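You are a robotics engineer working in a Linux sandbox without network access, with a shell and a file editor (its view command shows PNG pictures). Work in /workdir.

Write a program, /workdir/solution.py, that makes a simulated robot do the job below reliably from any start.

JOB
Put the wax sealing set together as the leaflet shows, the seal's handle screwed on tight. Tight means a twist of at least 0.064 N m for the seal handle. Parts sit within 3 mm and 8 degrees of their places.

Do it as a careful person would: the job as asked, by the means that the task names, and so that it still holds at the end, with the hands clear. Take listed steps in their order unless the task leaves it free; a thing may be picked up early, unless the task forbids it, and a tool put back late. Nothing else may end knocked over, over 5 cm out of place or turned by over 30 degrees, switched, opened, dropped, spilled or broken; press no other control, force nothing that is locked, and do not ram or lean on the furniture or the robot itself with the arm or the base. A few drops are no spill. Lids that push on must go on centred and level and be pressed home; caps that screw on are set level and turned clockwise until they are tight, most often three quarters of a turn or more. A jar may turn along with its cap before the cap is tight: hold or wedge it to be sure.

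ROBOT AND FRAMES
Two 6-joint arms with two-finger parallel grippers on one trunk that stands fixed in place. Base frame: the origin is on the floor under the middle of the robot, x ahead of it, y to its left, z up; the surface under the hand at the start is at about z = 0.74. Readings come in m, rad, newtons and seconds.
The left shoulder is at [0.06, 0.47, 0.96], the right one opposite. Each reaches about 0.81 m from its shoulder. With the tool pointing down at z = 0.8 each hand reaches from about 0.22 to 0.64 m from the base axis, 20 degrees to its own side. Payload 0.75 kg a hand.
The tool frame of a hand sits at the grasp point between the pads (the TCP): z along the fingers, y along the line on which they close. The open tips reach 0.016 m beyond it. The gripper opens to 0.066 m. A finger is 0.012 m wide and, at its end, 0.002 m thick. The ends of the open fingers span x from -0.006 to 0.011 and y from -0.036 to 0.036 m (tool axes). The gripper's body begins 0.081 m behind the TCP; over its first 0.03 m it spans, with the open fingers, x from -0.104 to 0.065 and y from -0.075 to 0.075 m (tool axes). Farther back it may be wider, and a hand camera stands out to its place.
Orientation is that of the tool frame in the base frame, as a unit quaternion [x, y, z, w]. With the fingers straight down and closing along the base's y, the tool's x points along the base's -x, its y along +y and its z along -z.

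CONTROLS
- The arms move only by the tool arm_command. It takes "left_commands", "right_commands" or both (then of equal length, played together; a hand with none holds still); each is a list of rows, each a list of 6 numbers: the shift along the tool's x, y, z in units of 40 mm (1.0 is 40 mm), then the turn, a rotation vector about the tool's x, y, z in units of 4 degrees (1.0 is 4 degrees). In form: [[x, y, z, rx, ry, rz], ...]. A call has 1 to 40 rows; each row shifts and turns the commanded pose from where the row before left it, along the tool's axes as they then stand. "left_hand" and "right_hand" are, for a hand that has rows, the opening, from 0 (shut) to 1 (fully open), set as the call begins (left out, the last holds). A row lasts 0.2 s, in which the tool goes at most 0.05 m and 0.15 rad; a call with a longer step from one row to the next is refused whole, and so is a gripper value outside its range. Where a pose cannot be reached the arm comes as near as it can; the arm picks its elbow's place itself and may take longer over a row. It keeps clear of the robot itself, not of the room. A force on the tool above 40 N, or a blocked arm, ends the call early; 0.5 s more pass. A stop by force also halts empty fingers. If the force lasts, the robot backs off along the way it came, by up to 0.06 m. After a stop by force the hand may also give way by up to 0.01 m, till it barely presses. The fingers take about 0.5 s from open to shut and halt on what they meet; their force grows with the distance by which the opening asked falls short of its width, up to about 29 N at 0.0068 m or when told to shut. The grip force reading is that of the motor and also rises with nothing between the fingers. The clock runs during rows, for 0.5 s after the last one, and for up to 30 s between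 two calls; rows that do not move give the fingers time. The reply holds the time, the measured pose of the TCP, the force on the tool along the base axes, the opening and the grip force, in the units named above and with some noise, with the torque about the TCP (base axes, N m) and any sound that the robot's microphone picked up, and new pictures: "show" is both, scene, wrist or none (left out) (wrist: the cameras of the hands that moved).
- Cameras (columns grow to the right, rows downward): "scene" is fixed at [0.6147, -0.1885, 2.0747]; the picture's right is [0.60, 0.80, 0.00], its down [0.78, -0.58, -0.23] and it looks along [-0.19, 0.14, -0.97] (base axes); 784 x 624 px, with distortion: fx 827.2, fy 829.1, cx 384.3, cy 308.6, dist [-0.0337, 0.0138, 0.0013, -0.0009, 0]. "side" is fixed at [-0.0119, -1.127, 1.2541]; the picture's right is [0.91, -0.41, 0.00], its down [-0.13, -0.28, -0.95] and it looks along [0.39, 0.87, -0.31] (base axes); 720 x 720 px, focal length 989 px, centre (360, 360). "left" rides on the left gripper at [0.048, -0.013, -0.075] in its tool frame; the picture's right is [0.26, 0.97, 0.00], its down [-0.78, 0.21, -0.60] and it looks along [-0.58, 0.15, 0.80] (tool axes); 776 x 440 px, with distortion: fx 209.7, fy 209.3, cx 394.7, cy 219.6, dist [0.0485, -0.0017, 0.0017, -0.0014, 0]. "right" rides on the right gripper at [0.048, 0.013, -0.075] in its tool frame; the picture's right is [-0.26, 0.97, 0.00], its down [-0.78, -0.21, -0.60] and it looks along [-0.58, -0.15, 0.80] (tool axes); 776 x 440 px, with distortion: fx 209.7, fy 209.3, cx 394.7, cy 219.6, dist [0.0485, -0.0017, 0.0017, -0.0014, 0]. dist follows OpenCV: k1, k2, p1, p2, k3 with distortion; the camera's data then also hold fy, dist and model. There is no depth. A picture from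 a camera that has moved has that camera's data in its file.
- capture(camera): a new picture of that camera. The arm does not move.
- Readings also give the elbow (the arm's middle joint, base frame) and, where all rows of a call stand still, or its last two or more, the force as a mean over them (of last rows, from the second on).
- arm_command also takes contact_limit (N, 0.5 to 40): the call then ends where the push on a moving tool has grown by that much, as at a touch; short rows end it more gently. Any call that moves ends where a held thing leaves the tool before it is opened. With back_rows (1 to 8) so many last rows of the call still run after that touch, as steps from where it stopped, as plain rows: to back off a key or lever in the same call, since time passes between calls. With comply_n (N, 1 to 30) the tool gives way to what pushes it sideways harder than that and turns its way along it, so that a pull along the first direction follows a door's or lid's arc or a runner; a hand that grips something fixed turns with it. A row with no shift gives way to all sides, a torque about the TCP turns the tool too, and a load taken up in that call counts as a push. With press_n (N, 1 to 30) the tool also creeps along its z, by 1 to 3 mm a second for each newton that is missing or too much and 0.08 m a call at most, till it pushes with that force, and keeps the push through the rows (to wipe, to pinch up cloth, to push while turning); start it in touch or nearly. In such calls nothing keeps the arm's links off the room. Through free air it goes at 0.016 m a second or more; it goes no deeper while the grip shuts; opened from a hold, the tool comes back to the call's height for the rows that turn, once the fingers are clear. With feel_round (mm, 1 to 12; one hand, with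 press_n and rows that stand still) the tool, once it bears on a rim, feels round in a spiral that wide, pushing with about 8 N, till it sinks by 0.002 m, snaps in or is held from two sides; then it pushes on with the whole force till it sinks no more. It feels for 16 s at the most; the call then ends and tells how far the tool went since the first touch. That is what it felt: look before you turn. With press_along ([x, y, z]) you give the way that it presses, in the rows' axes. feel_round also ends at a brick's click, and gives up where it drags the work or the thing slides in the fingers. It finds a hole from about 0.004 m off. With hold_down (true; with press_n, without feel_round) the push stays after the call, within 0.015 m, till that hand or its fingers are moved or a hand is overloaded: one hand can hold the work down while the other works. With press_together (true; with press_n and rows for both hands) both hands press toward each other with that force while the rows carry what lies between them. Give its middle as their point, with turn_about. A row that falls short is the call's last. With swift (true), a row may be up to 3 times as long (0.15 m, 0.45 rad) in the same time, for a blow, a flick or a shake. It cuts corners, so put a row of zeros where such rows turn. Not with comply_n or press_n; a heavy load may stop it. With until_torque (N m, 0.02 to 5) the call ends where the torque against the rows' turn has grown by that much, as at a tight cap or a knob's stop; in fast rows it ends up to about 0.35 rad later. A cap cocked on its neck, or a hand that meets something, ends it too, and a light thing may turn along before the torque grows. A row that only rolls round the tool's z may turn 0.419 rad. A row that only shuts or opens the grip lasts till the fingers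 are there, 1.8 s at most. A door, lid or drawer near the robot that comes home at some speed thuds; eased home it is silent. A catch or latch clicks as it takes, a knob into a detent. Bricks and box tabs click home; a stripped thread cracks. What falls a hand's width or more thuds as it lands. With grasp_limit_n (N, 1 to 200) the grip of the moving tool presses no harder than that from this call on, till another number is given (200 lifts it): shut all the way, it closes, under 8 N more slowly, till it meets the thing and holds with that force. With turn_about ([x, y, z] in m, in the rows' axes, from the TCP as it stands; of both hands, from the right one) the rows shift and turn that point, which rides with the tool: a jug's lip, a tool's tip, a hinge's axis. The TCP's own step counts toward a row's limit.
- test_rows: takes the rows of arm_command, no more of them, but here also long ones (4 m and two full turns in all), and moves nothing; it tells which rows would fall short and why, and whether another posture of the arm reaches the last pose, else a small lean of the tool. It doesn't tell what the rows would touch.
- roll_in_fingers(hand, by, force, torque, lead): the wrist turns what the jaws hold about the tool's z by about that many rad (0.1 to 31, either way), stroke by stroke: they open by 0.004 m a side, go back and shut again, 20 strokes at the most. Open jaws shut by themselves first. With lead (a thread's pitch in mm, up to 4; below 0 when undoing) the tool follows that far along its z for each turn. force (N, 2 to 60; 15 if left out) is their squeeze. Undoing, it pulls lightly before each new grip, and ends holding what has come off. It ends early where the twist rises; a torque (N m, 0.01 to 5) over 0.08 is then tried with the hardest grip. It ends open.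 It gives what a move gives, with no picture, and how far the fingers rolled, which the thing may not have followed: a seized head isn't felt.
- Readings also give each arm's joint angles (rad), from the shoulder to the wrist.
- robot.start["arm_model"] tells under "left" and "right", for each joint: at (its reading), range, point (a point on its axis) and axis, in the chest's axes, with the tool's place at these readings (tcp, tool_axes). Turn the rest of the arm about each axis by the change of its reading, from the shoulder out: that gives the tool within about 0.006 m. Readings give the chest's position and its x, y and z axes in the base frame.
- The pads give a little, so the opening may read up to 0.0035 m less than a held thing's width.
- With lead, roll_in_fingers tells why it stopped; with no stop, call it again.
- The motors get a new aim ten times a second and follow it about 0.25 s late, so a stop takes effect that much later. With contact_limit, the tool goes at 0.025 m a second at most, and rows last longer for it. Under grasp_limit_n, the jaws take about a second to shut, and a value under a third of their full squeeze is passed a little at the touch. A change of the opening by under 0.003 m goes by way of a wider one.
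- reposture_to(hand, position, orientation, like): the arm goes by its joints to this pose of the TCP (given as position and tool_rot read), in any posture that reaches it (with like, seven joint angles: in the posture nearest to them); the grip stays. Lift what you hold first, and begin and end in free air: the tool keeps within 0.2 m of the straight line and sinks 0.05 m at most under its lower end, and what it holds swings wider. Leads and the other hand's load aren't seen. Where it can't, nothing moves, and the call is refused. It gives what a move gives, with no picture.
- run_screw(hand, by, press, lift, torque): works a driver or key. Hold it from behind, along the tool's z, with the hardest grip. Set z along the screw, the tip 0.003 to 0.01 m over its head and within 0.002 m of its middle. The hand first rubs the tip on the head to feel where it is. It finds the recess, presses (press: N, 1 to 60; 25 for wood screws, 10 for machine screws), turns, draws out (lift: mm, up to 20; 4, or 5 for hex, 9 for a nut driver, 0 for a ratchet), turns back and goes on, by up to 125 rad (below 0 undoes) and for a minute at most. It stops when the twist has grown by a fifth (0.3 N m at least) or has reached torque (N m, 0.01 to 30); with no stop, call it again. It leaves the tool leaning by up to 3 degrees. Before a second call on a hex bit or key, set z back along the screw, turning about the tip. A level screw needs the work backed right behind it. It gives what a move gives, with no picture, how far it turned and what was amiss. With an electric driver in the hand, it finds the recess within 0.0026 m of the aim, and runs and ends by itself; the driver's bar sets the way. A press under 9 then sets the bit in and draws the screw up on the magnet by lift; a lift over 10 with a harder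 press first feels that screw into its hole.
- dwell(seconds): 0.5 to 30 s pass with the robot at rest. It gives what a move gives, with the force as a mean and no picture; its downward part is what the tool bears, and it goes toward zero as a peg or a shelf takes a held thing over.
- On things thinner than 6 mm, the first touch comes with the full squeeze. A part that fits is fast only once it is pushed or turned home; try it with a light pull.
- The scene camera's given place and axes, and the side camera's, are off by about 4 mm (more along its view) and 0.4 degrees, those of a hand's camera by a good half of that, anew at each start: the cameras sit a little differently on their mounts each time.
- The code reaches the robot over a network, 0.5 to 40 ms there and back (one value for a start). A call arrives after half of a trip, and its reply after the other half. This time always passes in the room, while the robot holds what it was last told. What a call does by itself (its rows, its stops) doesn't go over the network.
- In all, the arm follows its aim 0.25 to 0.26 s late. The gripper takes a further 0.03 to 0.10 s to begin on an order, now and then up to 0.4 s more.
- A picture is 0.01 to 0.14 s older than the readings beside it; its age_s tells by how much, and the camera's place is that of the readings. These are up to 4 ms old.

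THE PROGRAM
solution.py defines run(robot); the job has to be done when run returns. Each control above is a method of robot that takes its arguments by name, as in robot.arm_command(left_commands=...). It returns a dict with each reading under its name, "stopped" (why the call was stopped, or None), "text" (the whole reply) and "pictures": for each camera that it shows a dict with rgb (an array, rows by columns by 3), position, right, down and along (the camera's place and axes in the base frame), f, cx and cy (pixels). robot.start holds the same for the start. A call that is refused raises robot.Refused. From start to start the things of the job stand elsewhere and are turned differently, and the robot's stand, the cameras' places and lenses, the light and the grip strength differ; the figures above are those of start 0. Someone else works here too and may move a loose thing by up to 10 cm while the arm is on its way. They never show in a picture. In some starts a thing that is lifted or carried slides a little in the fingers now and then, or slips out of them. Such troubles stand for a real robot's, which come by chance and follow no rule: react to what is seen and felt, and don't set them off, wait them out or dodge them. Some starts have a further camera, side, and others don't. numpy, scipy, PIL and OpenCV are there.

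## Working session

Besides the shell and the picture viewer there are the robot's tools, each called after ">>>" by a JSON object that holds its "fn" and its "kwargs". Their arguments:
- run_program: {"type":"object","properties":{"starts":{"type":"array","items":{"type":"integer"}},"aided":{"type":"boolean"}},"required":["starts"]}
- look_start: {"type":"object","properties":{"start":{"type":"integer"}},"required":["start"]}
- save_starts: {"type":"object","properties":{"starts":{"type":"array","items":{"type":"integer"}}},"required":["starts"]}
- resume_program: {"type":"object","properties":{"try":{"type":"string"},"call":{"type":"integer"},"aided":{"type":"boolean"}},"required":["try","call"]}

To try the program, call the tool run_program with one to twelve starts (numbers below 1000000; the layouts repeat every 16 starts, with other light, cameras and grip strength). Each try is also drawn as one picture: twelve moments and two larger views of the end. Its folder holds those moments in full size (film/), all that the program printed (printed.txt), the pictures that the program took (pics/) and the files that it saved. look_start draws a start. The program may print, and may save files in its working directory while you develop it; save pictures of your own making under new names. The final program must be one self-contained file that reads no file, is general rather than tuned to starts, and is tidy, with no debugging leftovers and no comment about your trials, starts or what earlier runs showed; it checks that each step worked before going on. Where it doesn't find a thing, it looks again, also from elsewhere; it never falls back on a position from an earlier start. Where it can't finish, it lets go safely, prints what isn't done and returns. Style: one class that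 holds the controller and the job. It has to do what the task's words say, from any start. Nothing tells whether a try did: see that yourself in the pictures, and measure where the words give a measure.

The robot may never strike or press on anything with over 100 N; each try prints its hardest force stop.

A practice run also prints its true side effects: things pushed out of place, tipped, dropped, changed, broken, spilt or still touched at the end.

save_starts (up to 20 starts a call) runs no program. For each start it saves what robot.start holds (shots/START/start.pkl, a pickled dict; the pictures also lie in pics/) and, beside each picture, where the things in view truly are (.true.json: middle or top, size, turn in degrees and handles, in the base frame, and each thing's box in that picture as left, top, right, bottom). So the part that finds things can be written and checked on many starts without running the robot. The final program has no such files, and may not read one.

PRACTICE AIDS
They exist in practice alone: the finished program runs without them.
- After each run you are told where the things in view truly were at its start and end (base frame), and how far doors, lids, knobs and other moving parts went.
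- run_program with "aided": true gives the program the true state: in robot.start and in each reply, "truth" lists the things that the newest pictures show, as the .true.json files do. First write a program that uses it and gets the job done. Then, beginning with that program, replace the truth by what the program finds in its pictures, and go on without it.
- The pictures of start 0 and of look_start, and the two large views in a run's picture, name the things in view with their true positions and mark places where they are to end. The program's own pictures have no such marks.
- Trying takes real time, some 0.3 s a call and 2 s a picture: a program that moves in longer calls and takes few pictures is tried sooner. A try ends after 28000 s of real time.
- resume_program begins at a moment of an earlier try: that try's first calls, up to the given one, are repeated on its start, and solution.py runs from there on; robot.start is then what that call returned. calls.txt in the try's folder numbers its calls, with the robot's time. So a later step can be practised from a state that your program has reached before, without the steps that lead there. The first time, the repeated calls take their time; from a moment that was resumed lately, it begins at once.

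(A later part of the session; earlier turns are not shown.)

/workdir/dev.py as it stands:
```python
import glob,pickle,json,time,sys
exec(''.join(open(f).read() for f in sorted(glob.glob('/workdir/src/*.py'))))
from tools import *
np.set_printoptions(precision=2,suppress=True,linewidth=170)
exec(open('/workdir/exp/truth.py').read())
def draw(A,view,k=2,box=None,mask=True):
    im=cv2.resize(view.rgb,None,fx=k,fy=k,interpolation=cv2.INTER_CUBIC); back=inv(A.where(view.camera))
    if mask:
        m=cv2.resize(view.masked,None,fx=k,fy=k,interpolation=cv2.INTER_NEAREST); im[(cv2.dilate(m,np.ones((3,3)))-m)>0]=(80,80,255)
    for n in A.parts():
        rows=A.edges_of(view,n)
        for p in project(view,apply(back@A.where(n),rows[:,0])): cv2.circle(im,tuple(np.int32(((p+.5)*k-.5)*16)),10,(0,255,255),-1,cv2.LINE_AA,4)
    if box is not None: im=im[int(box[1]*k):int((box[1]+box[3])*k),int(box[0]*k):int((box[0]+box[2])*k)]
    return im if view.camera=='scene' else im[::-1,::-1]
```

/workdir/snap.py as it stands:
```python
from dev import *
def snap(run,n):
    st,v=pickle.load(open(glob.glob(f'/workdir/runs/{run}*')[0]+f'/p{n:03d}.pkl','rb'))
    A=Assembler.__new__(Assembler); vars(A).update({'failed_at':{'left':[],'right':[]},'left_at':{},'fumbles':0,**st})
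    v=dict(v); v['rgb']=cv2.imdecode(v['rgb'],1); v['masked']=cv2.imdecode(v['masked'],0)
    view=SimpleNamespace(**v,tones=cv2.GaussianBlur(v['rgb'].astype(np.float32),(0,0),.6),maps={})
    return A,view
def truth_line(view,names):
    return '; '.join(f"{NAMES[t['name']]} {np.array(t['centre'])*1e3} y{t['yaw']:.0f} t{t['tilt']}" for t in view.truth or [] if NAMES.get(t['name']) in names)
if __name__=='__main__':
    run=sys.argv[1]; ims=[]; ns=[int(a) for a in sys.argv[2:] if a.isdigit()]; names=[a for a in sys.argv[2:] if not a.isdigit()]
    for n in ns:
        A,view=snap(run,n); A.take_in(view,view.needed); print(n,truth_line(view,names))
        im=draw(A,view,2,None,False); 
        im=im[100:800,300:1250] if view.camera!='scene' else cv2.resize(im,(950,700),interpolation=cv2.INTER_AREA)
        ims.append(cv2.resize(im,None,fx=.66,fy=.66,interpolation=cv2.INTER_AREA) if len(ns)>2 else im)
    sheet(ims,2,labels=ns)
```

>>> {"fn": "run_program", "kwargs": {"starts": [175,176,177,178,180,181,182,183], "aided": true}}

```text
start 175: the program ran to its end; ended at 1254 s after 851 calls; force stops 1, the hardest at 40 N; side effects: none; picture: runs/035_start175/film.png
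truly, at the start (base frame, m): sealing set board middle [0.506, -0.059, 0.747], turned -84.0 degrees; tealight middle [0.505, 0.115, 0.747], turned -136.0 degrees; stove pillar middle [0.367, 0.095, 0.773], turned -78.0 degrees; stove pillar middle [0.376, 0.05, 0.773], turned -78.0 degrees; stove pillar middle [0.386, 0.005, 0.773], turned -78.0 degrees; stove ring middle [0.517, -0.236, 0.745], turned -168.0 degrees; melting spoon middle [0.356, -0.201, 0.748], turned -97.0 degrees; square seal head middle [0.571, 0.228, 0.75], turned -52.0 degrees; seal handle middle [0.418, -0.235, 0.773], turned 20.0 degrees; pillar rack middle [0.381, 0.028, 0.746], turned -78.0 degrees; letter-m type block middle [0.426, 0.33, 0.752], turned -87.0 degrees; maple washi roll middle [0.306, -0.454, 0.755], turned -90.0 degrees; daisy washi roll middle [0.379, -0.454, 0.747], turned -90.0 degrees; starry washi roll middle [0.452, -0.454, 0.747], turned -90.0 degrees; letter-u type block middle [0.511, 0.335, 0.752], turned -94.0 degrees; letter-t type block middle [0.411, 0.41, 0.752], turned -85.0 degrees
truly, at the end (base frame, m): sealing set board middle [0.507, -0.062, 0.747], turned -84.0 degrees; tealight middle [0.504, -0.027, 0.759], turned -144.0 degrees; stove pillar middle [0.491, -0.055, 0.775], turned -84.0 degrees; stove pillar middle [0.486, -0.001, 0.775], turned -69.0 degrees; stove pillar middle [0.534, -0.023, 0.775], turned -70.0 degrees; stove ring middle [0.504, -0.027, 0.801], turned 156.0 degrees; melting spoon middle [0.485, -0.061, 0.805], turned -119.0 degrees; square seal head middle [0.512, -0.116, 0.761], turned 3.0 degrees; seal handle middle [0.512, -0.116, 0.797], turned 17.0 degrees; maple washi roll middle [0.306, -0.454, 0.755], turned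 -90.0 degrees; letter-w type block middle [0.376, 0.483, 0.752], turned -86.0 degrees; spotted washi roll middle [0.306, -0.527, 0.747], turned -90.0 degrees; locking wedge middle [0.361, 0.55, 0.75], turned -10.0 degrees; letter-t type block middle [0.411, 0.41, 0.752], turned -85.0 degrees; daisy washi roll middle [0.379, -0.454, 0.747], turned -90.0 degrees; maple washi roll middle [0.379, -0.527, 0.747], turned -90.0 degrees
Step failed: not where it should be: pillar 1 [P19]
Step failed: the pillar 1 does not reach its place as it is held [P21]
Step failed: DROP 90 0.03 [P76]
Step failed: missed by the fingers: head [P90]
Step failed: stopped in row 1 (right hand): the force on the tool passed its limit at 40 N (the readings are from after the stop); the commanded pose is now the measured one [P90]
The set is together and the handle is tight. [P132]

start 176: the program ran to its end; ended at 1229 s after 905 calls; force stops 0; side effects: none; picture: runs/035_start176/film.png
truly, at the start (base frame, m): sealing set board middle [0.515, 0.005, 0.747], turned -78.0 degrees; tealight middle [0.521, 0.21, 0.747], turned 20.0 degrees; stove pillar middle [0.377, 0.136, 0.773], turned -79.0 degrees; stove pillar middle [0.386, 0.091, 0.773], turned -79.0 degrees; stove pillar middle [0.395, 0.046, 0.773], turned -79.0 degrees; stove ring middle [0.514, -0.255, 0.745], turned 140.0 degrees; melting spoon middle [0.347, -0.108, 0.748], turned -88.0 degrees; square seal head middle [0.457, -0.146, 0.75], turned -77.0 degrees; seal handle middle [0.512, -0.135, 0.773], turned -162.0 degrees; pillar rack middle [0.39, 0.068, 0.746], turned -79.0 degrees; letter-m type block middle [0.426, 0.33, 0.752], turned -87.0 degrees; letter-u type block middle [0.511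, 0.335, 0.752], turned -94.0 degrees; letter-t type block middle [0.411, 0.41, 0.752], turned -85.0 degrees; sealing set leaflet middle [0.699, -0.029, 0.873], turned -90.0 degrees; letter-w type block middle [0.376, 0.483, 0.752], turned -86.0 degrees; maple washi roll middle [0.306, -0.454, 0.755], turned -90.0 degrees
truly, at the end (base frame, m): sealing set board middle [0.517, 0.003, 0.747], turned -82.0 degrees; tealight middle [0.512, 0.038, 0.759], turned -24.0 degrees; stove pillar middle [0.493, 0.063, 0.775], turned -82.0 degrees; stove pillar middle [0.5, 0.009, 0.775], turned -81.0 degrees; stove pillar middle [0.543, 0.042, 0.775], turned -81.0 degrees; stove ring middle [0.512, 0.039, 0.801], turned 158.0 degrees; melting spoon middle [0.493, 0.003, 0.805], turned -117.0 degrees; square seal head middle [0.524, -0.051, 0.761], turned 95.0 degrees; seal handle middle [0.524, -0.051, 0.797], turned -162.0 degrees; maple washi roll middle [0.306, -0.454, 0.755], turned -90.0 degrees; spotted washi roll middle [0.306, -0.527, 0.747], turned -90.0 degrees; letter-w type block middle [0.376, 0.483, 0.752], turned -86.0 degrees; locking wedge middle [0.361, 0.55, 0.75], turned -10.0 degrees; daisy washi roll middle [0.379, -0.454, 0.747], turned -90.0 degrees; maple washi roll middle [0.379, -0.527, 0.747], turned -90.0 degrees; letter-t type block middle [0.411, 0.41, 0.752], turned -85.0 degrees
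Step failed: the ring does not reach its place as it is held [P46]
Step failed: DROP 70 0.05 [P74]
Step failed: stopped in row 4 (right hand): the held thing left the tool; the commanded pose is now the measured one [P99]
Step failed: not where it should be: head [P102]
The set is together and the handle is tight. [P141]

start 177: the program ran to its end; ended at 1077 s after 854 calls; force stops 0; side effects: none; picture: runs/035_start177/film.png
truly, at the start (base frame, m): sealing set board middle [0.516, -0.025, 0.747], turned -90.0 degrees; tealight middle [0.474, 0.135, 0.747], turned -58.0 degrees; stove pillar middle [0.384, 0.191, 0.773], turned -81.0 degrees; stove pillar middle [0.391, 0.146, 0.773], turned -81.0 degrees; stove pillar middle [0.398, 0.1, 0.773], turned -81.0 degrees; stove ring middle [0.525, -0.198, 0.745], turned -72.0 degrees; melting spoon middle [0.358, -0.158, 0.748], turned -80.0 degrees; square seal head middle [0.429, -0.224, 0.75], turned 173.0 degrees; seal handle middle [0.33, -0.021, 0.773], turned 37.0 degrees; pillar rack middle [0.394, 0.123, 0.746], turned -81.0 degrees; letter-m type block middle [0.426, 0.33, 0.752], turned -87.0 degrees; letter-u type block middle [0.511, 0.335, 0.752], turned -94.0 degrees; letter-t type block middle [0.411, 0.41, 0.752], turned -85.0 degrees; sealing set leaflet middle [0.695, -0.025, 0.873], turned -90.0 degrees; letter-w type block middle [0.376, 0.483, 0.752], turned -86.0 degrees
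truly, at the end (base frame, m): sealing set board middle [0.516, -0.024, 0.747], turned -91.0 degrees; tealight middle [0.516, 0.012, 0.759], turned -79.0 degrees; stove pillar middle [0.501, -0.015, 0.775], turned -31.0 degrees; stove pillar middle [0.501, 0.038, 0.775], turned -76.0 degrees; stove pillar middle [0.548, 0.011, 0.775], turned -45.0 degrees; stove ring middle [0.517, 0.011, 0.801], turned -91.0 degrees; melting spoon middle [0.494, -0.022, 0.805], turned -126.0 degrees; square seal head middle [0.515, -0.078, 0.761], turned -3.0 degrees; seal handle middle [0.515, -0.078, 0.797], turned 14.0 degrees; maple washi roll middle [0.306, -0.454, 0.755], turned -90.0 degrees; spotted washi roll middle [0.306, -0.527, 0.747], turned -90.0 degrees; letter-w type block middle [0.376, 0.483, 0.752], turned -86.0 degrees; daisy washi roll middle [0.379, -0.454, 0.747], turned -90.0 degrees; locking wedge middle [0.361, 0.55, 0.75], turned -10.0 degrees; maple washi roll middle [0.379, -0.527, 0.747], turned -90.0 degrees; letter-t type block middle [0.411, 0.41, 0.752], turned -85.0 degrees
Step failed: DROP 70 0.03 [P63]
The set is together and the handle is tight. [P127]

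start 178: the program ran to its end; ended at 1175 s after 813 calls; force stops 0; side effects: none; picture: runs/035_start178/film.png
truly, at the start (base frame, m): sealing set board middle [0.509, -0.031, 0.747], turned -87.0 degrees; tealight middle [0.523, 0.11, 0.747], turned 34.0 degrees; stove pillar middle [0.341, 0.156, 0.773], turned -90.0 degrees; stove pillar middle [0.342, 0.11, 0.773], turned -90.0 degrees; stove pillar middle [0.342, 0.064, 0.773], turned -90.0 degrees; stove ring middle [0.524, -0.198, 0.745], turned -144.0 degrees; melting spoon middle [0.382, -0.176, 0.748], turned -110.0 degrees; square seal head middle [0.384, -0.067, 0.75], turned -164.0 degrees; seal handle middle [0.483, 0.187, 0.773], turned 101.0 degrees; letter-m type block middle [0.426, 0.33, 0.752], turned -87.0 degrees; pillar rack middle [0.342, 0.087, 0.746], turned -90.0 degrees; letter-u type block middle [0.511, 0.335, 0.752], turned -94.0 degrees; letter-t type block middle [0.411, 0.41, 0.752], turned -85.0 degrees; letter-w type block middle [0.376, 0.483, 0.752], turned -86.0 degrees; type holder middle [0.516, 0.505, 0.753], turned -90.0 degrees; locking wedge middle [0.361, 0.55, 0.75], turned -10.0 degrees
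truly, at the end (base frame, m): sealing set board middle [0.512, -0.031, 0.747], turned -93.0 degrees; tealight middle [0.513, 0.005, 0.759], turned 16.0 degrees; stove pillar middle [0.545, 0.004, 0.775], turned -32.0 degrees; stove pillar middle [0.498, -0.02, 0.775], turned -106.0 degrees; stove pillar middle [0.499, 0.033, 0.775], turned -77.0 degrees; stove ring middle [0.514, 0.005, 0.801], turned -92.0 degrees; melting spoon middle [0.489, -0.026, 0.805], turned -127.0 degrees; square seal head middle [0.51, -0.085, 0.761], turned -5.0 degrees; seal handle middle [0.51, -0.085, 0.797], turned 53.0 degrees; maple washi roll middle [0.306, -0.454, 0.755], turned -90.0 degrees; spotted washi roll middle [0.306, -0.527, 0.747], turned -90.0 degrees; letter-w type block middle [0.376, 0.483, 0.752], turned -86.0 degrees; daisy washi roll middle [0.379, -0.454, 0.747], turned -90.0 degrees; locking wedge middle [0.361, 0.55, 0.75], turned -10.0 degrees; maple washi roll middle [0.379, -0.527, 0.747], turned -90.0 degrees; letter-t type block middle [0.411, 0.41, 0.752], turned -85.0 degrees
Step failed: DROP 70 0.08 [P65]
Step failed: not where it should be: head [P69]
The set is together and the handle is tight. [P123]

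start 180: the program ran to its end; ended at 968 s after 664 calls; force stops 0; side effects: none; picture: runs/035_start180/film.png
truly, at the start (base frame, m): sealing set board middle [0.535, -0.053, 0.747], turned -90.0 degrees; tealight middle [0.525, 0.273, 0.747], turned -83.0 degrees; stove pillar middle [0.426, 0.162, 0.773], turned -96.0 degrees; stove pillar middle [0.42, 0.116, 0.773], turned -96.0 degrees; stove pillar middle [0.415, 0.07, 0.773], turned -96.0 degrees; stove ring middle [0.466, -0.229, 0.745], turned -19.0 degrees; melting spoon middle [0.352, -0.168, 0.748], turned -90.0 degrees; square seal head middle [0.554, -0.259, 0.75], turned 141.0 degrees; seal handle middle [0.345, 0.072, 0.773], turned 11.0 degrees; pillar rack middle [0.418, 0.093, 0.746], turned -96.0 degrees; letter-m type block middle [0.426, 0.33, 0.752], turned -87.0 degrees; letter-u type block middle [0.511, 0.335, 0.752], turned -94.0 degrees; maple washi roll middle [0.306, -0.454, 0.755], turned -90.0 degrees; daisy washi roll middle [0.379, -0.454, 0.747], turned -90.0 degrees; letter-t type block middle [0.411, 0.41, 0.752], turned -85.0 degrees; starry washi roll middle [0.452, -0.454, 0.747], turned -90.0 degrees
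truly, at the end (base frame, m): sealing set board middle [0.537, -0.054, 0.747], turned -94.0 degrees; tealight middle [0.539, -0.018, 0.759], turned -76.0 degrees; stove pillar middle [0.57, -0.02, 0.775], turned -15.0 degrees; stove pillar middle [0.525, 0.01, 0.775], turned -62.0 degrees; stove pillar middle [0.522, -0.043, 0.775], turned -107.0 degrees; stove ring middle [0.539, -0.017, 0.801], turned 26.0 degrees; melting spoon middle [0.514, -0.049, 0.805], turned -128.0 degrees; square seal head middle [0.534, -0.108, 0.761], turned 174.0 degrees; seal handle middle [0.534, -0.108, 0.797], turned -11.0 degrees; maple washi roll middle [0.306, -0.454, 0.755], turned -90.0 degrees; letter-w type block middle [0.376, 0.483, 0.752], turned -86.0 degrees; spotted washi roll middle [0.306, -0.527, 0.747], turned -90.0 degrees; locking wedge middle [0.361, 0.55, 0.75], turned -10.0 degrees; daisy washi roll middle [0.379, -0.454, 0.747], turned -90.0 degrees; letter-t type block middle [0.411, 0.41, 0.752], turned -85.0 degrees; maple washi roll middle [0.379, -0.527, 0.747], turned -90.0 degrees
Step failed: not where it should be: tealight [P6]
Step failed: stopped in row 8 (right hand): the held thing left the tool; the commanded pose is now the measured one [P65]
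The set is together and the handle is tight. [P99]

start 181: the program ran to its end; ended at 1439 s after 772 calls; force stops 0; side effects: none; picture: runs/035_start181/film.png
truly, at the start (base frame, m): sealing set board middle [0.491, -0.031, 0.747], turned -86.0 degrees; tealight middle [0.576, 0.254, 0.747], turned -122.0 degrees; stove pillar middle [0.376, 0.181, 0.773], turned -84.0 degrees; stove pillar middle [0.381, 0.135, 0.773], turned -84.0 degrees; stove pillar middle [0.386, 0.089, 0.773], turned -84.0 degrees; stove ring middle [0.462, -0.187, 0.745], turned 84.0 degrees; melting spoon middle [0.373, -0.113, 0.748], turned -84.0 degrees; square seal head middle [0.549, -0.277, 0.75], turned -51.0 degrees; seal handle middle [0.546, 0.112, 0.773], turned -148.0 degrees; pillar rack middle [0.383, 0.112, 0.746], turned -84.0 degrees; letter-m type block middle [0.426, 0.33, 0.752], turned -87.0 degrees; letter-t type block middle [0.411, 0.41, 0.752], turned -85.0 degrees; letter-u type block middle [0.511, 0.335, 0.752], turned -94.0 degrees; sealing set leaflet middle [0.695, -0.025, 0.873], turned -90.0 degrees; maple washi roll middle [0.306, -0.454, 0.755], turned -90.0 degrees; daisy washi roll middle [0.379, -0.454, 0.747], turned -90.0 degrees
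truly, at the end (base frame, m): sealing set board middle [0.492, -0.033, 0.747], turned -86.0 degrees; tealight middle [0.488, 0.003, 0.759], turned 176.0 degrees; stove pillar middle [0.472, 0.028, 0.775], turned -86.0 degrees; stove pillar middle [0.52, 0.004, 0.775], turned -41.0 degrees; stove pillar middle [0.476, -0.025, 0.775], turned -101.0 degrees; stove ring middle [0.489, 0.003, 0.801], turned 154.0 degrees; melting spoon middle [0.468, -0.032, 0.805], turned -121.0 degrees; square seal head middle [0.495, -0.099, 0.761], turned 102.0 degrees; seal handle middle [0.546, 0.112, 0.773], turned -148.0 degrees; maple washi roll middle [0.306, -0.454, 0.755], turned -90.0 degrees; spotted washi roll middle [0.306, -0.527, 0.747], turned -90.0 degrees; daisy washi roll middle [0.379, -0.454, 0.747], turned -90.0 degrees; letter-w type block middle [0.376, 0.483, 0.752], turned -86.0 degrees; locking wedge middle [0.361, 0.55, 0.75], turned -10.0 degrees; maple washi roll middle [0.379, -0.527, 0.747], turned -90.0 degrees; striped washi roll middle [0.306, -0.6, 0.747], turned -90.0 degrees
Step failed: DROP 70 0.03 [P63]
Step failed: not where it should be: head [P95]
Step failed: out of the hands' reach: head [P98]
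Step failed: not where it should be: head [P102]
Step failed: not where it should be: head [P107]
Step failed: cannot find: head [P119]
Step failed: cannot find: head [P129]
Step failed: cannot find: head [P139]
Step failed: cannot find: head [P149]
Not done: head, handle, tightening the handle [P149]

start 182: the program ran to its end; ended at 1103 s after 763 calls; force stops 0; side effects: none; picture: runs/035_start182/film.png
truly, at the start (base frame, m): sealing set board middle [0.524, -0.127, 0.747], turned -81.0 degrees; tealight middle [0.548, 0.113, 0.747], turned 115.0 degrees; stove pillar middle [0.403, -0.026, 0.773], turned -87.0 degrees; stove pillar middle [0.406, -0.072, 0.773], turned -87.0 degrees; stove pillar middle [0.408, -0.118, 0.773], turned -87.0 degrees; stove ring middle [0.46, -0.293, 0.745], turned -10.0 degrees; melting spoon middle [0.358, -0.285, 0.748], turned -102.0 degrees; square seal head middle [0.427, 0.136, 0.75], turned -174.0 degrees; seal handle middle [0.538, 0.014, 0.773], turned 79.0 degrees; pillar rack middle [0.407, -0.095, 0.746], turned -87.0 degrees; letter-m type block middle [0.426, 0.23, 0.752], turned -87.0 degrees; sealing set leaflet middle [0.695, -0.125, 0.873], turned -90.0 degrees; daisy washi roll middle [0.379, -0.554, 0.747], turned -90.0 degrees; starry washi roll middle [0.452, -0.554, 0.747], turned -90.0 degrees; maple washi roll middle [0.306, -0.554, 0.755], turned -90.0 degrees; letter-u type block middle [0.511, 0.235, 0.752], turned -94.0 degrees
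truly, at the end (base frame, m): sealing set board middle [0.523, -0.125, 0.747], turned -82.0 degrees; tealight middle [0.519, -0.089, 0.759], turned 75.0 degrees; stove pillar middle [0.549, -0.085, 0.775], turned -90.0 degrees; stove pillar middle [0.499, -0.065, 0.775], turned -96.0 degrees; stove pillar middle [0.507, -0.118, 0.775], turned -97.0 degrees; stove ring middle [0.519, -0.089, 0.801], turned 38.0 degrees; melting spoon middle [0.501, -0.125, 0.805], turned -117.0 degrees; square seal head middle [0.531, -0.178, 0.761], turned -84.0 degrees; seal handle middle [0.531, -0.178, 0.797], turned 96.0 degrees; locking wedge middle [0.361, 0.45, 0.75], turned -10.0 degrees; maple washi roll middle [0.306, -0.554, 0.755], turned -90.0 degrees; letter-w type block middle [0.376, 0.383, 0.752], turned -86.0 degrees; letter-v type block middle [0.431, 0.445, 0.752], turned -95.0 degrees; daisy washi roll middle [0.379, -0.554, 0.747], turned -90.0 degrees; spotted washi roll middle [0.306, -0.627, 0.747], turned -90.0 degrees; letter-t type block middle [0.411, 0.31, 0.752], turned -85.0 degrees
Step failed: not where it should be: ring [P51]
Step failed: DROP 70 0.03 [P74]
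Step failed: the head has slipped from the fingers [P88]
The set is together and the handle is tight. [P121]

start 183: the program ran to its end; ended at 1147 s after 838 calls; force stops 0; side effects: none; picture: runs/035_start183/film.png
truly, at the start (base frame, m): sealing set board middle [0.52, 0.003, 0.747], turned -90.0 degrees; tealight middle [0.489, 0.216, 0.747], turned 53.0 degrees; stove pillar middle [0.403, 0.176, 0.773], turned -92.0 degrees; stove pillar middle [0.401, 0.13, 0.773], turned -92.0 degrees; stove pillar middle [0.399, 0.084, 0.773], turned -92.0 degrees; stove ring middle [0.491, -0.225, 0.745], turned -129.0 degrees; melting spoon middle [0.351, -0.201, 0.748], turned -96.0 degrees; square seal head middle [0.367, -0.07, 0.75], turned 110.0 degrees; seal handle middle [0.425, 0.275, 0.773], turned -82.0 degrees; pillar rack middle [0.4, 0.107, 0.746], turned -92.0 degrees; letter-m type block middle [0.426, 0.33, 0.752], turned -87.0 degrees; letter-u type block middle [0.511, 0.335, 0.752], turned -94.0 degrees; letter-t type block middle [0.411, 0.41, 0.752], turned -85.0 degrees
truly, at the end (base frame, m): sealing set board middle [0.52, 0.002, 0.747], turned -90.0 degrees; tealight middle [0.521, 0.037, 0.759], turned 8.0 degrees; stove pillar middle [0.551, 0.037, 0.775], turned -135.0 degrees; stove pillar middle [0.505, 0.064, 0.775], turned -90.0 degrees; stove pillar middle [0.505, 0.01, 0.775], turned -91.0 degrees; stove ring middle [0.52, 0.037, 0.801], turned 150.0 degrees; melting spoon middle [0.498, 0.006, 0.805], turned -125.0 degrees; square seal head middle [0.52, -0.052, 0.761], turned 177.0 degrees; seal handle middle [0.52, -0.052, 0.797], turned -138.0 degrees; maple washi roll middle [0.306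, -0.454, 0.755], turned -90.0 degrees; spotted washi roll middle [0.306, -0.527, 0.747], turned -90.0 degrees; letter-w type block middle [0.376, 0.483, 0.752], turned -86.0 degrees; daisy washi roll middle [0.379, -0.454, 0.747], turned -90.0 degrees; locking wedge middle [0.361, 0.55, 0.75], turned -10.0 degrees; maple washi roll middle [0.379, -0.527, 0.747], turned -90.0 degrees; striped washi roll middle [0.306, -0.6, 0.747], turned -90.0 degrees
Step failed: DROP 70 0.05 [P63]
The set is together and the handle is tight. [P127]
```

```bash
cd /workdir && python brief.py 035; f() { sed -E 's/ (rac|rin|pil[123]|spo|han|tea)\/[0-9]+:[0-9+]+(\([0-9]+mmW?\))?//g' | cut -c1-190; }; awk '/DROP/{p=1} p' runs/035_start181/log.txt | grep -v -E "^ *c |>travel" | head -100 | f
```

```text
035_175  S tea@76l25. pil1@131r25 !e it should be: pillar 1! S pil1@189 ! its place as it is held! S pil1@209_T. pil1@232l30. pil3@302r20. pil2@378l20. rin@441r15. spo@501r5.l45 !DROP 90 0.03! S hea@627l90_T. hea@672r55 !sed by the fingers: head! ! is now the measured one! S hea@748l70_T. hea@792r55. han@878r5. screw@929r0x37:--------FF I END 1254
035_176  S tea@79l15. pil1@153l20. pil3@203l20. pil2@252l10. rin@296r25 ! its place as it is held! S rin@350_T. rin@375r30. spo@428r15.r25 !DROP 70 0.05! S hea@539r115_T. hea@595r55_T. hea@654r15_T ! is now the measured one! S hea@709r15 !where it should be: head! S hea@741r15. han@802r20. screw@852r30x23:-F-F----------FF I END 1229
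035_177  S tea@80l20. pil1@142l25. pil3@195l25. pil2@244l15. rin@297r25. spo@361r10.r35 !DROP 70 0.03! S hea@473r95_T. hea@524r55...... han@680r10. screw@730r20x28:----------FF I END 1077
035_178  S tea@77l20* tea@103l20. pil1@137l25. pil3@192r25. pil2@269l15. rin@330r25. spo@396r10.l30 !DROP 70 0.08! S hea@535l115 !where it should be: head! S hea@571l130_T. hea@620r50. han@698l10_T. han@758r15. screw@823r25x29:F----------FF I END 1175
035_180  S tea@79l30 !e it should be: tealight! S tea@114l30. pil1@164l35. pil3@221r20. pil2@287l25. rin@354r20. spo@425r10.r55 ! is now the measured one! S hea@538r15. han@595r15. screw@646r20x31:---------FF I END 968
035_181  S tea@77l25. pil1@140l25. pil3@188r20. pil2@253l10. rin@315r15. spo@374r5.r30 !DROP 70 0.03! S hea@480r50...... hea@662r20 !where it should be: head! S hea@716 !f the hands' reach: head! S hea@764r10 !where it should be: head! S hea@822r5 !where it should be: head! S !cannot find: head! S !cannot find: head! S !cannot find: head! S !cannot find: head! END 1438
035_182  S tea@83l10_T. tea@143r10. pil1@207r15. pil3@257r5. pil2@310r10. rin@357r5 !where it should be: ring! S rin@378r5. spo@428r0.l25 !DROP 70 0.03! S hea@546r50_T. hea@613r5 !slipped from the fingers! S hea@651r5. han@711r30. screw@770r0x37:--------FF I END 1103
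035_183  S tea@75l20. pil1@131l25. pil2@186l15. pil3@246l20. rin@293r30. spo@369r15.l30 !DROP 70 0.05! S hea@496l140_T. hea@543r50_T. hea@611r20. han@658l0_T. han@721r20. screw@788r25x25:------------FF I END 1146
PRINT Step failed: DROP 70 0.03
>recover  #324 t460/668
 >survey  #327 t464/671
  P64 #331 boa/161:95 hea/82:1
  spot head (None, '[ 368.9 -181.3  751.9] ax[ 15.8 -55.1] yaw34.3')
  P65 #334 boa/243:100 hea/59:80
>fit head  #334 t480/693
 plan head cost=2.985 hand=right grasp=[-10.8   0.   22.2]/180/130 width=0.024 end=2 turn=[0. 0. 0.]/0/0
 >plan_stopover head [ 369.  -181.7  752. ]/30/90  #334 t480/693
 <plan_stopover cost=3.052 hand=right grasp=[-10.8   0.   22.2]/180/130 width=0.024 end=0 turn=[0. 0. 0.]/0/0 place=[360. -90. 740.]/-53/0
 >take head cost=2.985 hand=right grasp=[-10.8   0.   22.2]/180/130 width=0.024 end=2 turn=[0. 0. 0.]/0/0  #334 t480/699
  P66 #337 boa/173:98 hea/88:66 hea/88:62+59+88(3mmW)
  P67 #340 hea/167:79+78 boa/89:90
  P68 #343 hea/167:73 boa/51:84
  >settle right [ 372.9 -203.1  760.2]/103/135 across=0.8 height=1.3 #343 t498/719
  P69 #349 hea/111:75 hea/111:71+75 boa/74:96
    held head [ 9.8  0.2 21.7] ax[-40.3  -0.9] yaw178.2 on board [ 137.1 -128.8   30.5] ax[55.8 13.1] yaw-78.5 w 0.0231
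 <take True
 plan head cost=1.923 hand=right grasp=[-8.3  0.3 22.3]/180/135 width=0.0231 end=2 turn=[0. 0. 0.]/0/0
 >put head board [54.   0.  10.4]/180/0  #349 t503/728
  P70 #355 boa/282:84+84 hea/108:58 hea/108:58+60+58+77(5mmW)
    held head [12.6 -0.6 26.3] ax[-51.3  -0.3] yaw-177.9 on board [54.7  0.1 26.3] ax[-18.2  -0.5] yaw177.8 w 0.0231
  P71 #358 boa/337:86+86 hea/104:76+86
    held head [12.7 -0.7 25.9] ax[-51.3  -0.3] yaw-175.0 on board [53.2  0.1 20.1] ax[-0.9  0.1] yaw178.9 w 0.0231
  >settle right [ 492.8 -110.7  780.1]/-84/116 [12.7 -0.7 25.9] 0.6  #358 t522/759
  P72 #364 boa/312:70 boa/312:71+67 hea/81:67 hea/81:67+75+74+70
    held head [12.7 -0.8 25.9] ax[-51.3  -0.2] yaw-175.4 on board [54.3 -0.4 17.1] ax[0.2 0. ] yaw-179.9 w 0.0231
  >sink right [ 492.8 -110.5  773.6]/-84/117 [12.7 -0.8 25.9] 0.0036 0.6  #364 t527/767
  P73 #379 boa/299:78+74 hea/81:73 hea/81:74+79
    held head [13.  -0.8 25.6] ax[-51.1  -0.2] yaw-173.9 on board [54.3 -0.8 14.3] ax[0.4 0.1] yaw179.7 w 0.0227
  P74 #382 boa/330:85+85 hea/85:71 hea/85:72+69
    held head [12.8 -0.9 25.5] ax[-51.2  -0.5] yaw-174.7 on board [54.9 -2.1 20.7] ax[-0.   0.7] yaw-179.9 w 0.0227
  P75 #385 boa/315:85+84 hea/81:68 hea/81:68+78+80+74
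    held head [12.9 -0.9 25.5] ax[-51.2  -0.4] yaw-174.8 on board [54.8 -1.5 21.7] ax[0.1 0.1] yaw-179.7 w 0.0227
  >settle right [ 492.6 -110.1  780.1]/-84/117 [12.9 -0.9 25.5] 0.6  #385 t542/802
  P76 #389 boa/312:69 boa/312:69+64+68+63 hea/81:65 hea/81:65+73+74+70
    held head [12.9 -0.8 25.5] ax[-51.2  -0.3] yaw-175.1 on board [54.6 -1.4 17.2] ax[ 0.1 -0. ] yaw-179.8 w 0.0227
  >sink right [ 492.7 -110.1  773.6]/-84/117 [12.9 -0.8 25.5] 0.0036 0.6  #389 t546/810
  P77 #404 boa/299:81+71 hea/85:68 hea/85:68+71+71+69
    held head [13.1 -0.7 25.4] ax[-50.9  -0.1] yaw-174.7 on board [54.  -0.5 14.3] ax[ 1.  -0.2] yaw179.9 w 0.0227
  P78 #407 boa/341:86+85 hea/82:67 hea/82:67+68+70+70
    held head [13.  -0.8 25.3] ax[-51.2  -0.1] yaw-175.7 on board [55.  -2.3 22.5] ax[ 0.3 -0.3] yaw-179.1 w 0.0227
  P79 #410 boa/331:86+87 hea/109:66 hea/109:66+73+77+78(9mmW)
    held head [ 9.4 -0.2 33.4] ax[-49.8  -0.6] yaw-179.6 on board [46.  -4.1 21.6] ax[3.1 1.1] yaw-177.7 w 0.0227
  >settle right [ 493.7 -118.   782. ]/-86/120 [ 9.4 -0.2 33.4] 0.6  #410 t562/845
  P80 #415 boa/303:86+85 hea/116:65 hea/116:65+66+74+72
    held head [ 8.9 -0.4 34.3] ax[-49.9  -0.5] yaw-178.5 on board [54.1  0.1 17.5] ax[-0.1  0.1] yaw179.8 w 0.0227
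  >sink right [ 493.8 -119.1  775.3]/-85/119 [ 8.9 -0.4 34.3] 0.0036 0.6  #415 t566/852
  P81 #443 boa/281:73 boa/281:74+74 hea/90:73 hea/90:73+74
    held head [ 8.9  0.5 34.3] ax[-50.2   0.1] yaw-178.9 on board [53.8 -0.7 13.6] ax[-0.3 -0.4] yaw-179.9 w 0.0227
  P82 #446 boa/313:80+80 hea/119:63 hea/119:63+68+71+67
    held head [ 9.1  0.  34. ] ax[-50.   0.] yaw-177.3 on board [59.   2.3 21.6] ax[-0.2 -0.5] yaw179.1 w 0.0227
  P83 #449 boa/335:84+85 hea/115:60 hea/115:60+73(1mmW)
    held head [ 9.5 -0.8 33.2] ax[-49.9  -0.1] yaw-173.4 on board [55.6 -1.6 21.2] ax[-0.   0.7] yaw178.2 w 0.0227
  >settle right [ 494.5 -116.7  781.9]/-83/120 [ 9.5 -0.8 33.2] 0.6  #449 t592/911
  P84 #454 boa/289:85+83 hea/92:71 hea/92:71+74
    held head [ 9.1 -1.  33.8] ax[-50.1  -0.4] yaw-173.3 on board [52.5  0.  17.4] ax[-0.3  0. ] yaw179.6 w 0.0227
  >sink right [ 494.2 -117.7  775. ]/-83/119 [ 9.1 -1.  33.8] 0.0036 0.6  #454 t596/917
  P85 #469 boa/274:65 boa/274:65+74(1mmW) hea/69:57 hea/69:57+57+70+58
    held head [ 9.4 -0.8 33.7] ax[-50.1  -0.2] yaw-172.1 on board [53.   0.6 13.3] ax[ 0.2 -0.1] yaw178.2 w 0.0227
  P86 #472 boa/330:83+85 hea/90:66 hea/90:66+63+67+64
    held head [ 9.3 -0.8 33.8] ax[-50.1  -0.2] yaw-170.6 on board [52.6  2.1 25.3] ax[ 0.2 -0.1] yaw177.7 w 0.0227
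  P87 #475 boa/322:87+86 hea/89:72 hea/89:72+73
    held head [ 9.2 -0.8 33.9] ax[-50.1  -0.1] yaw-170.1 on board [53.4 -2.8 21.9] ax[-0.2  0.2] yaw179.8 w 0.0227
  >settle right [ 493.6 -118.   782. ]/-82/119 [ 9.2 -0.8 33.9] 0.6  #475 t612/953
  P88 #480 boa/285:70 boa/285:69+74+74+74 hea/90:63 hea/90:63+70+71+73
    held head [ 9.  -0.9 34.1] ax[-50.2  -0. ] yaw-169.8 on board [53.3 -1.  17.1] ax[-0.1 -0. ] yaw-179.9 w 0.0227
  >sink right [ 493.5 -118.4  775.3]/-82/119 [ 9.  -0.9 34.1] 0.0036 0.6  #480 t616/960
  P89 #492 boa/273:73 boa/273:73+75 hea/65:65 hea/65:63+65+66+65
    held head [ 9.1 -1.2 34.2] ax[-50.2   0.4] yaw-170.4 on board [53.6 -0.5 13.5] ax[ 0.4 -0.3] yaw-179.6 w 0.0227
  P90 #495 boa/319:84+84 hea/88:69 hea/88:69+70+70+66
    held head [ 9.1 -0.9 34.3] ax[-50.2  -0.3] yaw-169.5 on board [52.6  0.2 24.8] ax[0.6 0.4] yaw-179.9 w 0.0227
  P91 #498 boa/316:86+85 hea/89:71 hea/89:71+71
    held head [ 9.1 -0.9 34.3] ax[-50.2  -0.1] yaw-169.2 on board [56.1 -0.5 23.4] ax[ 0.3 -0. ] yaw-179.8 w 0.0227
  >settle right [ 493.8 -119.9  782.1]/-81/119 [ 9.1 -0.9 34.3] 0.6  #498 t630/991
  P92 #506 boa/283:63 boa/283:64+74(1mmW) hea/89:66 hea/89:66+72+74+76
    held head [ 8.9 -1.  34.4] ax[-50.3   0.1] yaw-169.0 on board [54.7 -0.9 16.4] ax[-0.1 -0.4] yaw178.8 w 0.0227
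  >sink right [ 494.1 -120.   775.1]/-81/119 [ 8.9 -1.  34.4] 0.0036 0.6  #506 t636/1000
  P93 #534 boa/274:77+76 hea/65:71 hea/65:71+69
    held head [ 8.8 -1.2 34.5] ax[-50.3   0.5] yaw-170.5 on board [53.6 -1.2 13.5] ax[ 0.3 -0.2] yaw-178.5 w 0.0227
  P94 #539 boa/318:81 hea/151:56 hea/151:53+58+77(11mmW)
     head on board [45.7 -4.5 20.5] ax[-8.7  1.1] yaw-169.0 
>fit head  #539 t662/1058
 plan head cost=0.6153 hand=right grasp=[-3.   0.  25.2]/180/160 width=0.024 end=2 turn=[0. 0. 0.]/0/0
 >take head cost=0.6153 hand=right grasp=[-3.   0.  25.2]/180/160 width=0.024 end=2 turn=[0. 0. 0.]/0/0  #539 t662/1058
  P95 #544 boa/243:85 hea/93:24 hea/93:26+33+49+53
     head on board [45.7 -4.4 20.5] ax[-8.7  1.1] yaw-168.8 
PRINT Step failed: not where it should be: head
>recover  #544 t670/1067
 >survey  #546 t674/1070
  P96 #549 boa/153:88 hea/66:24
  spot head False
  P97 #554 boa/184:96 hea/56:48
  spot head (None, '[ 492.7 -112.6  768.2] ax[-4.  22.4] yaw-77.7')
  P98 #558 boa/227:100 hea/58:86
>fit head  #558 t716/1108
 plan head cost=inf
 >plan_stopover head [ 493.4 -111.3  768.5]/-77/156  #558 t716/1108
 <plan_stopover cost=inf
PRINT Step failed: out of the hands' reach: head
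```

```bash
cd /workdir && export OMP_NUM_THREADS=1 OPENBLAS_NUM_THREADS=1; python snap.py 035_start181 70 93 94 95 97 102 head
```

```text
70 head [494. -87. 773.] y95 t179
93 head [495. -99. 761.] y101 t163
94 head [495. -99. 761.] y102 t160
95 head [495. -99. 761.] y102 t160
97 head [495. -99. 761.] y102 t160
102 head [495. -99. 761.] y102 t160
```

View /workdir/v/a.png

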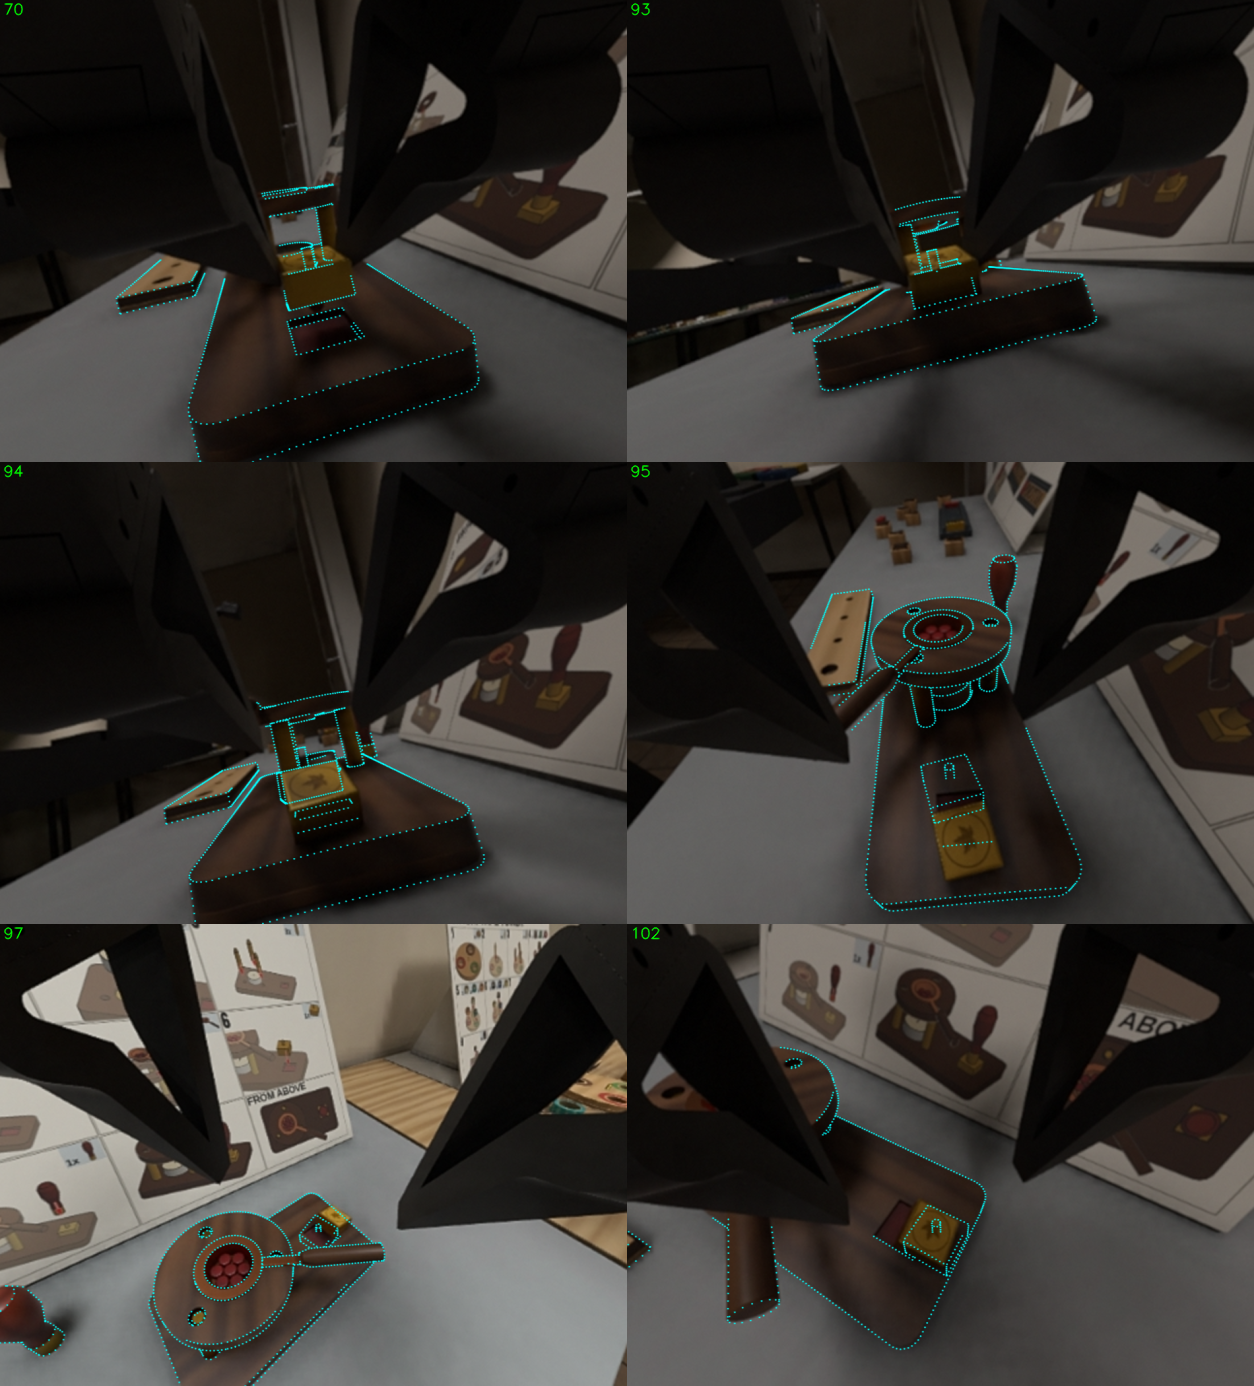

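```bash
cd /workdir && export OMP_NUM_THREADS=1 OPENBLAS_NUM_THREADS=1; python snap.py 035_start181 64 66 67 68 69 head
```

```text
64 head [ 373. -178.  752.] y-73 t90
66 head [ 373. -178.  752.] y-73 t90
67 head [ 373. -178.  752.] y-73 t90
68 head [ 373. -178.  752.] y-73 t90
69 head [ 373. -178.  769.] y-170 t90
```

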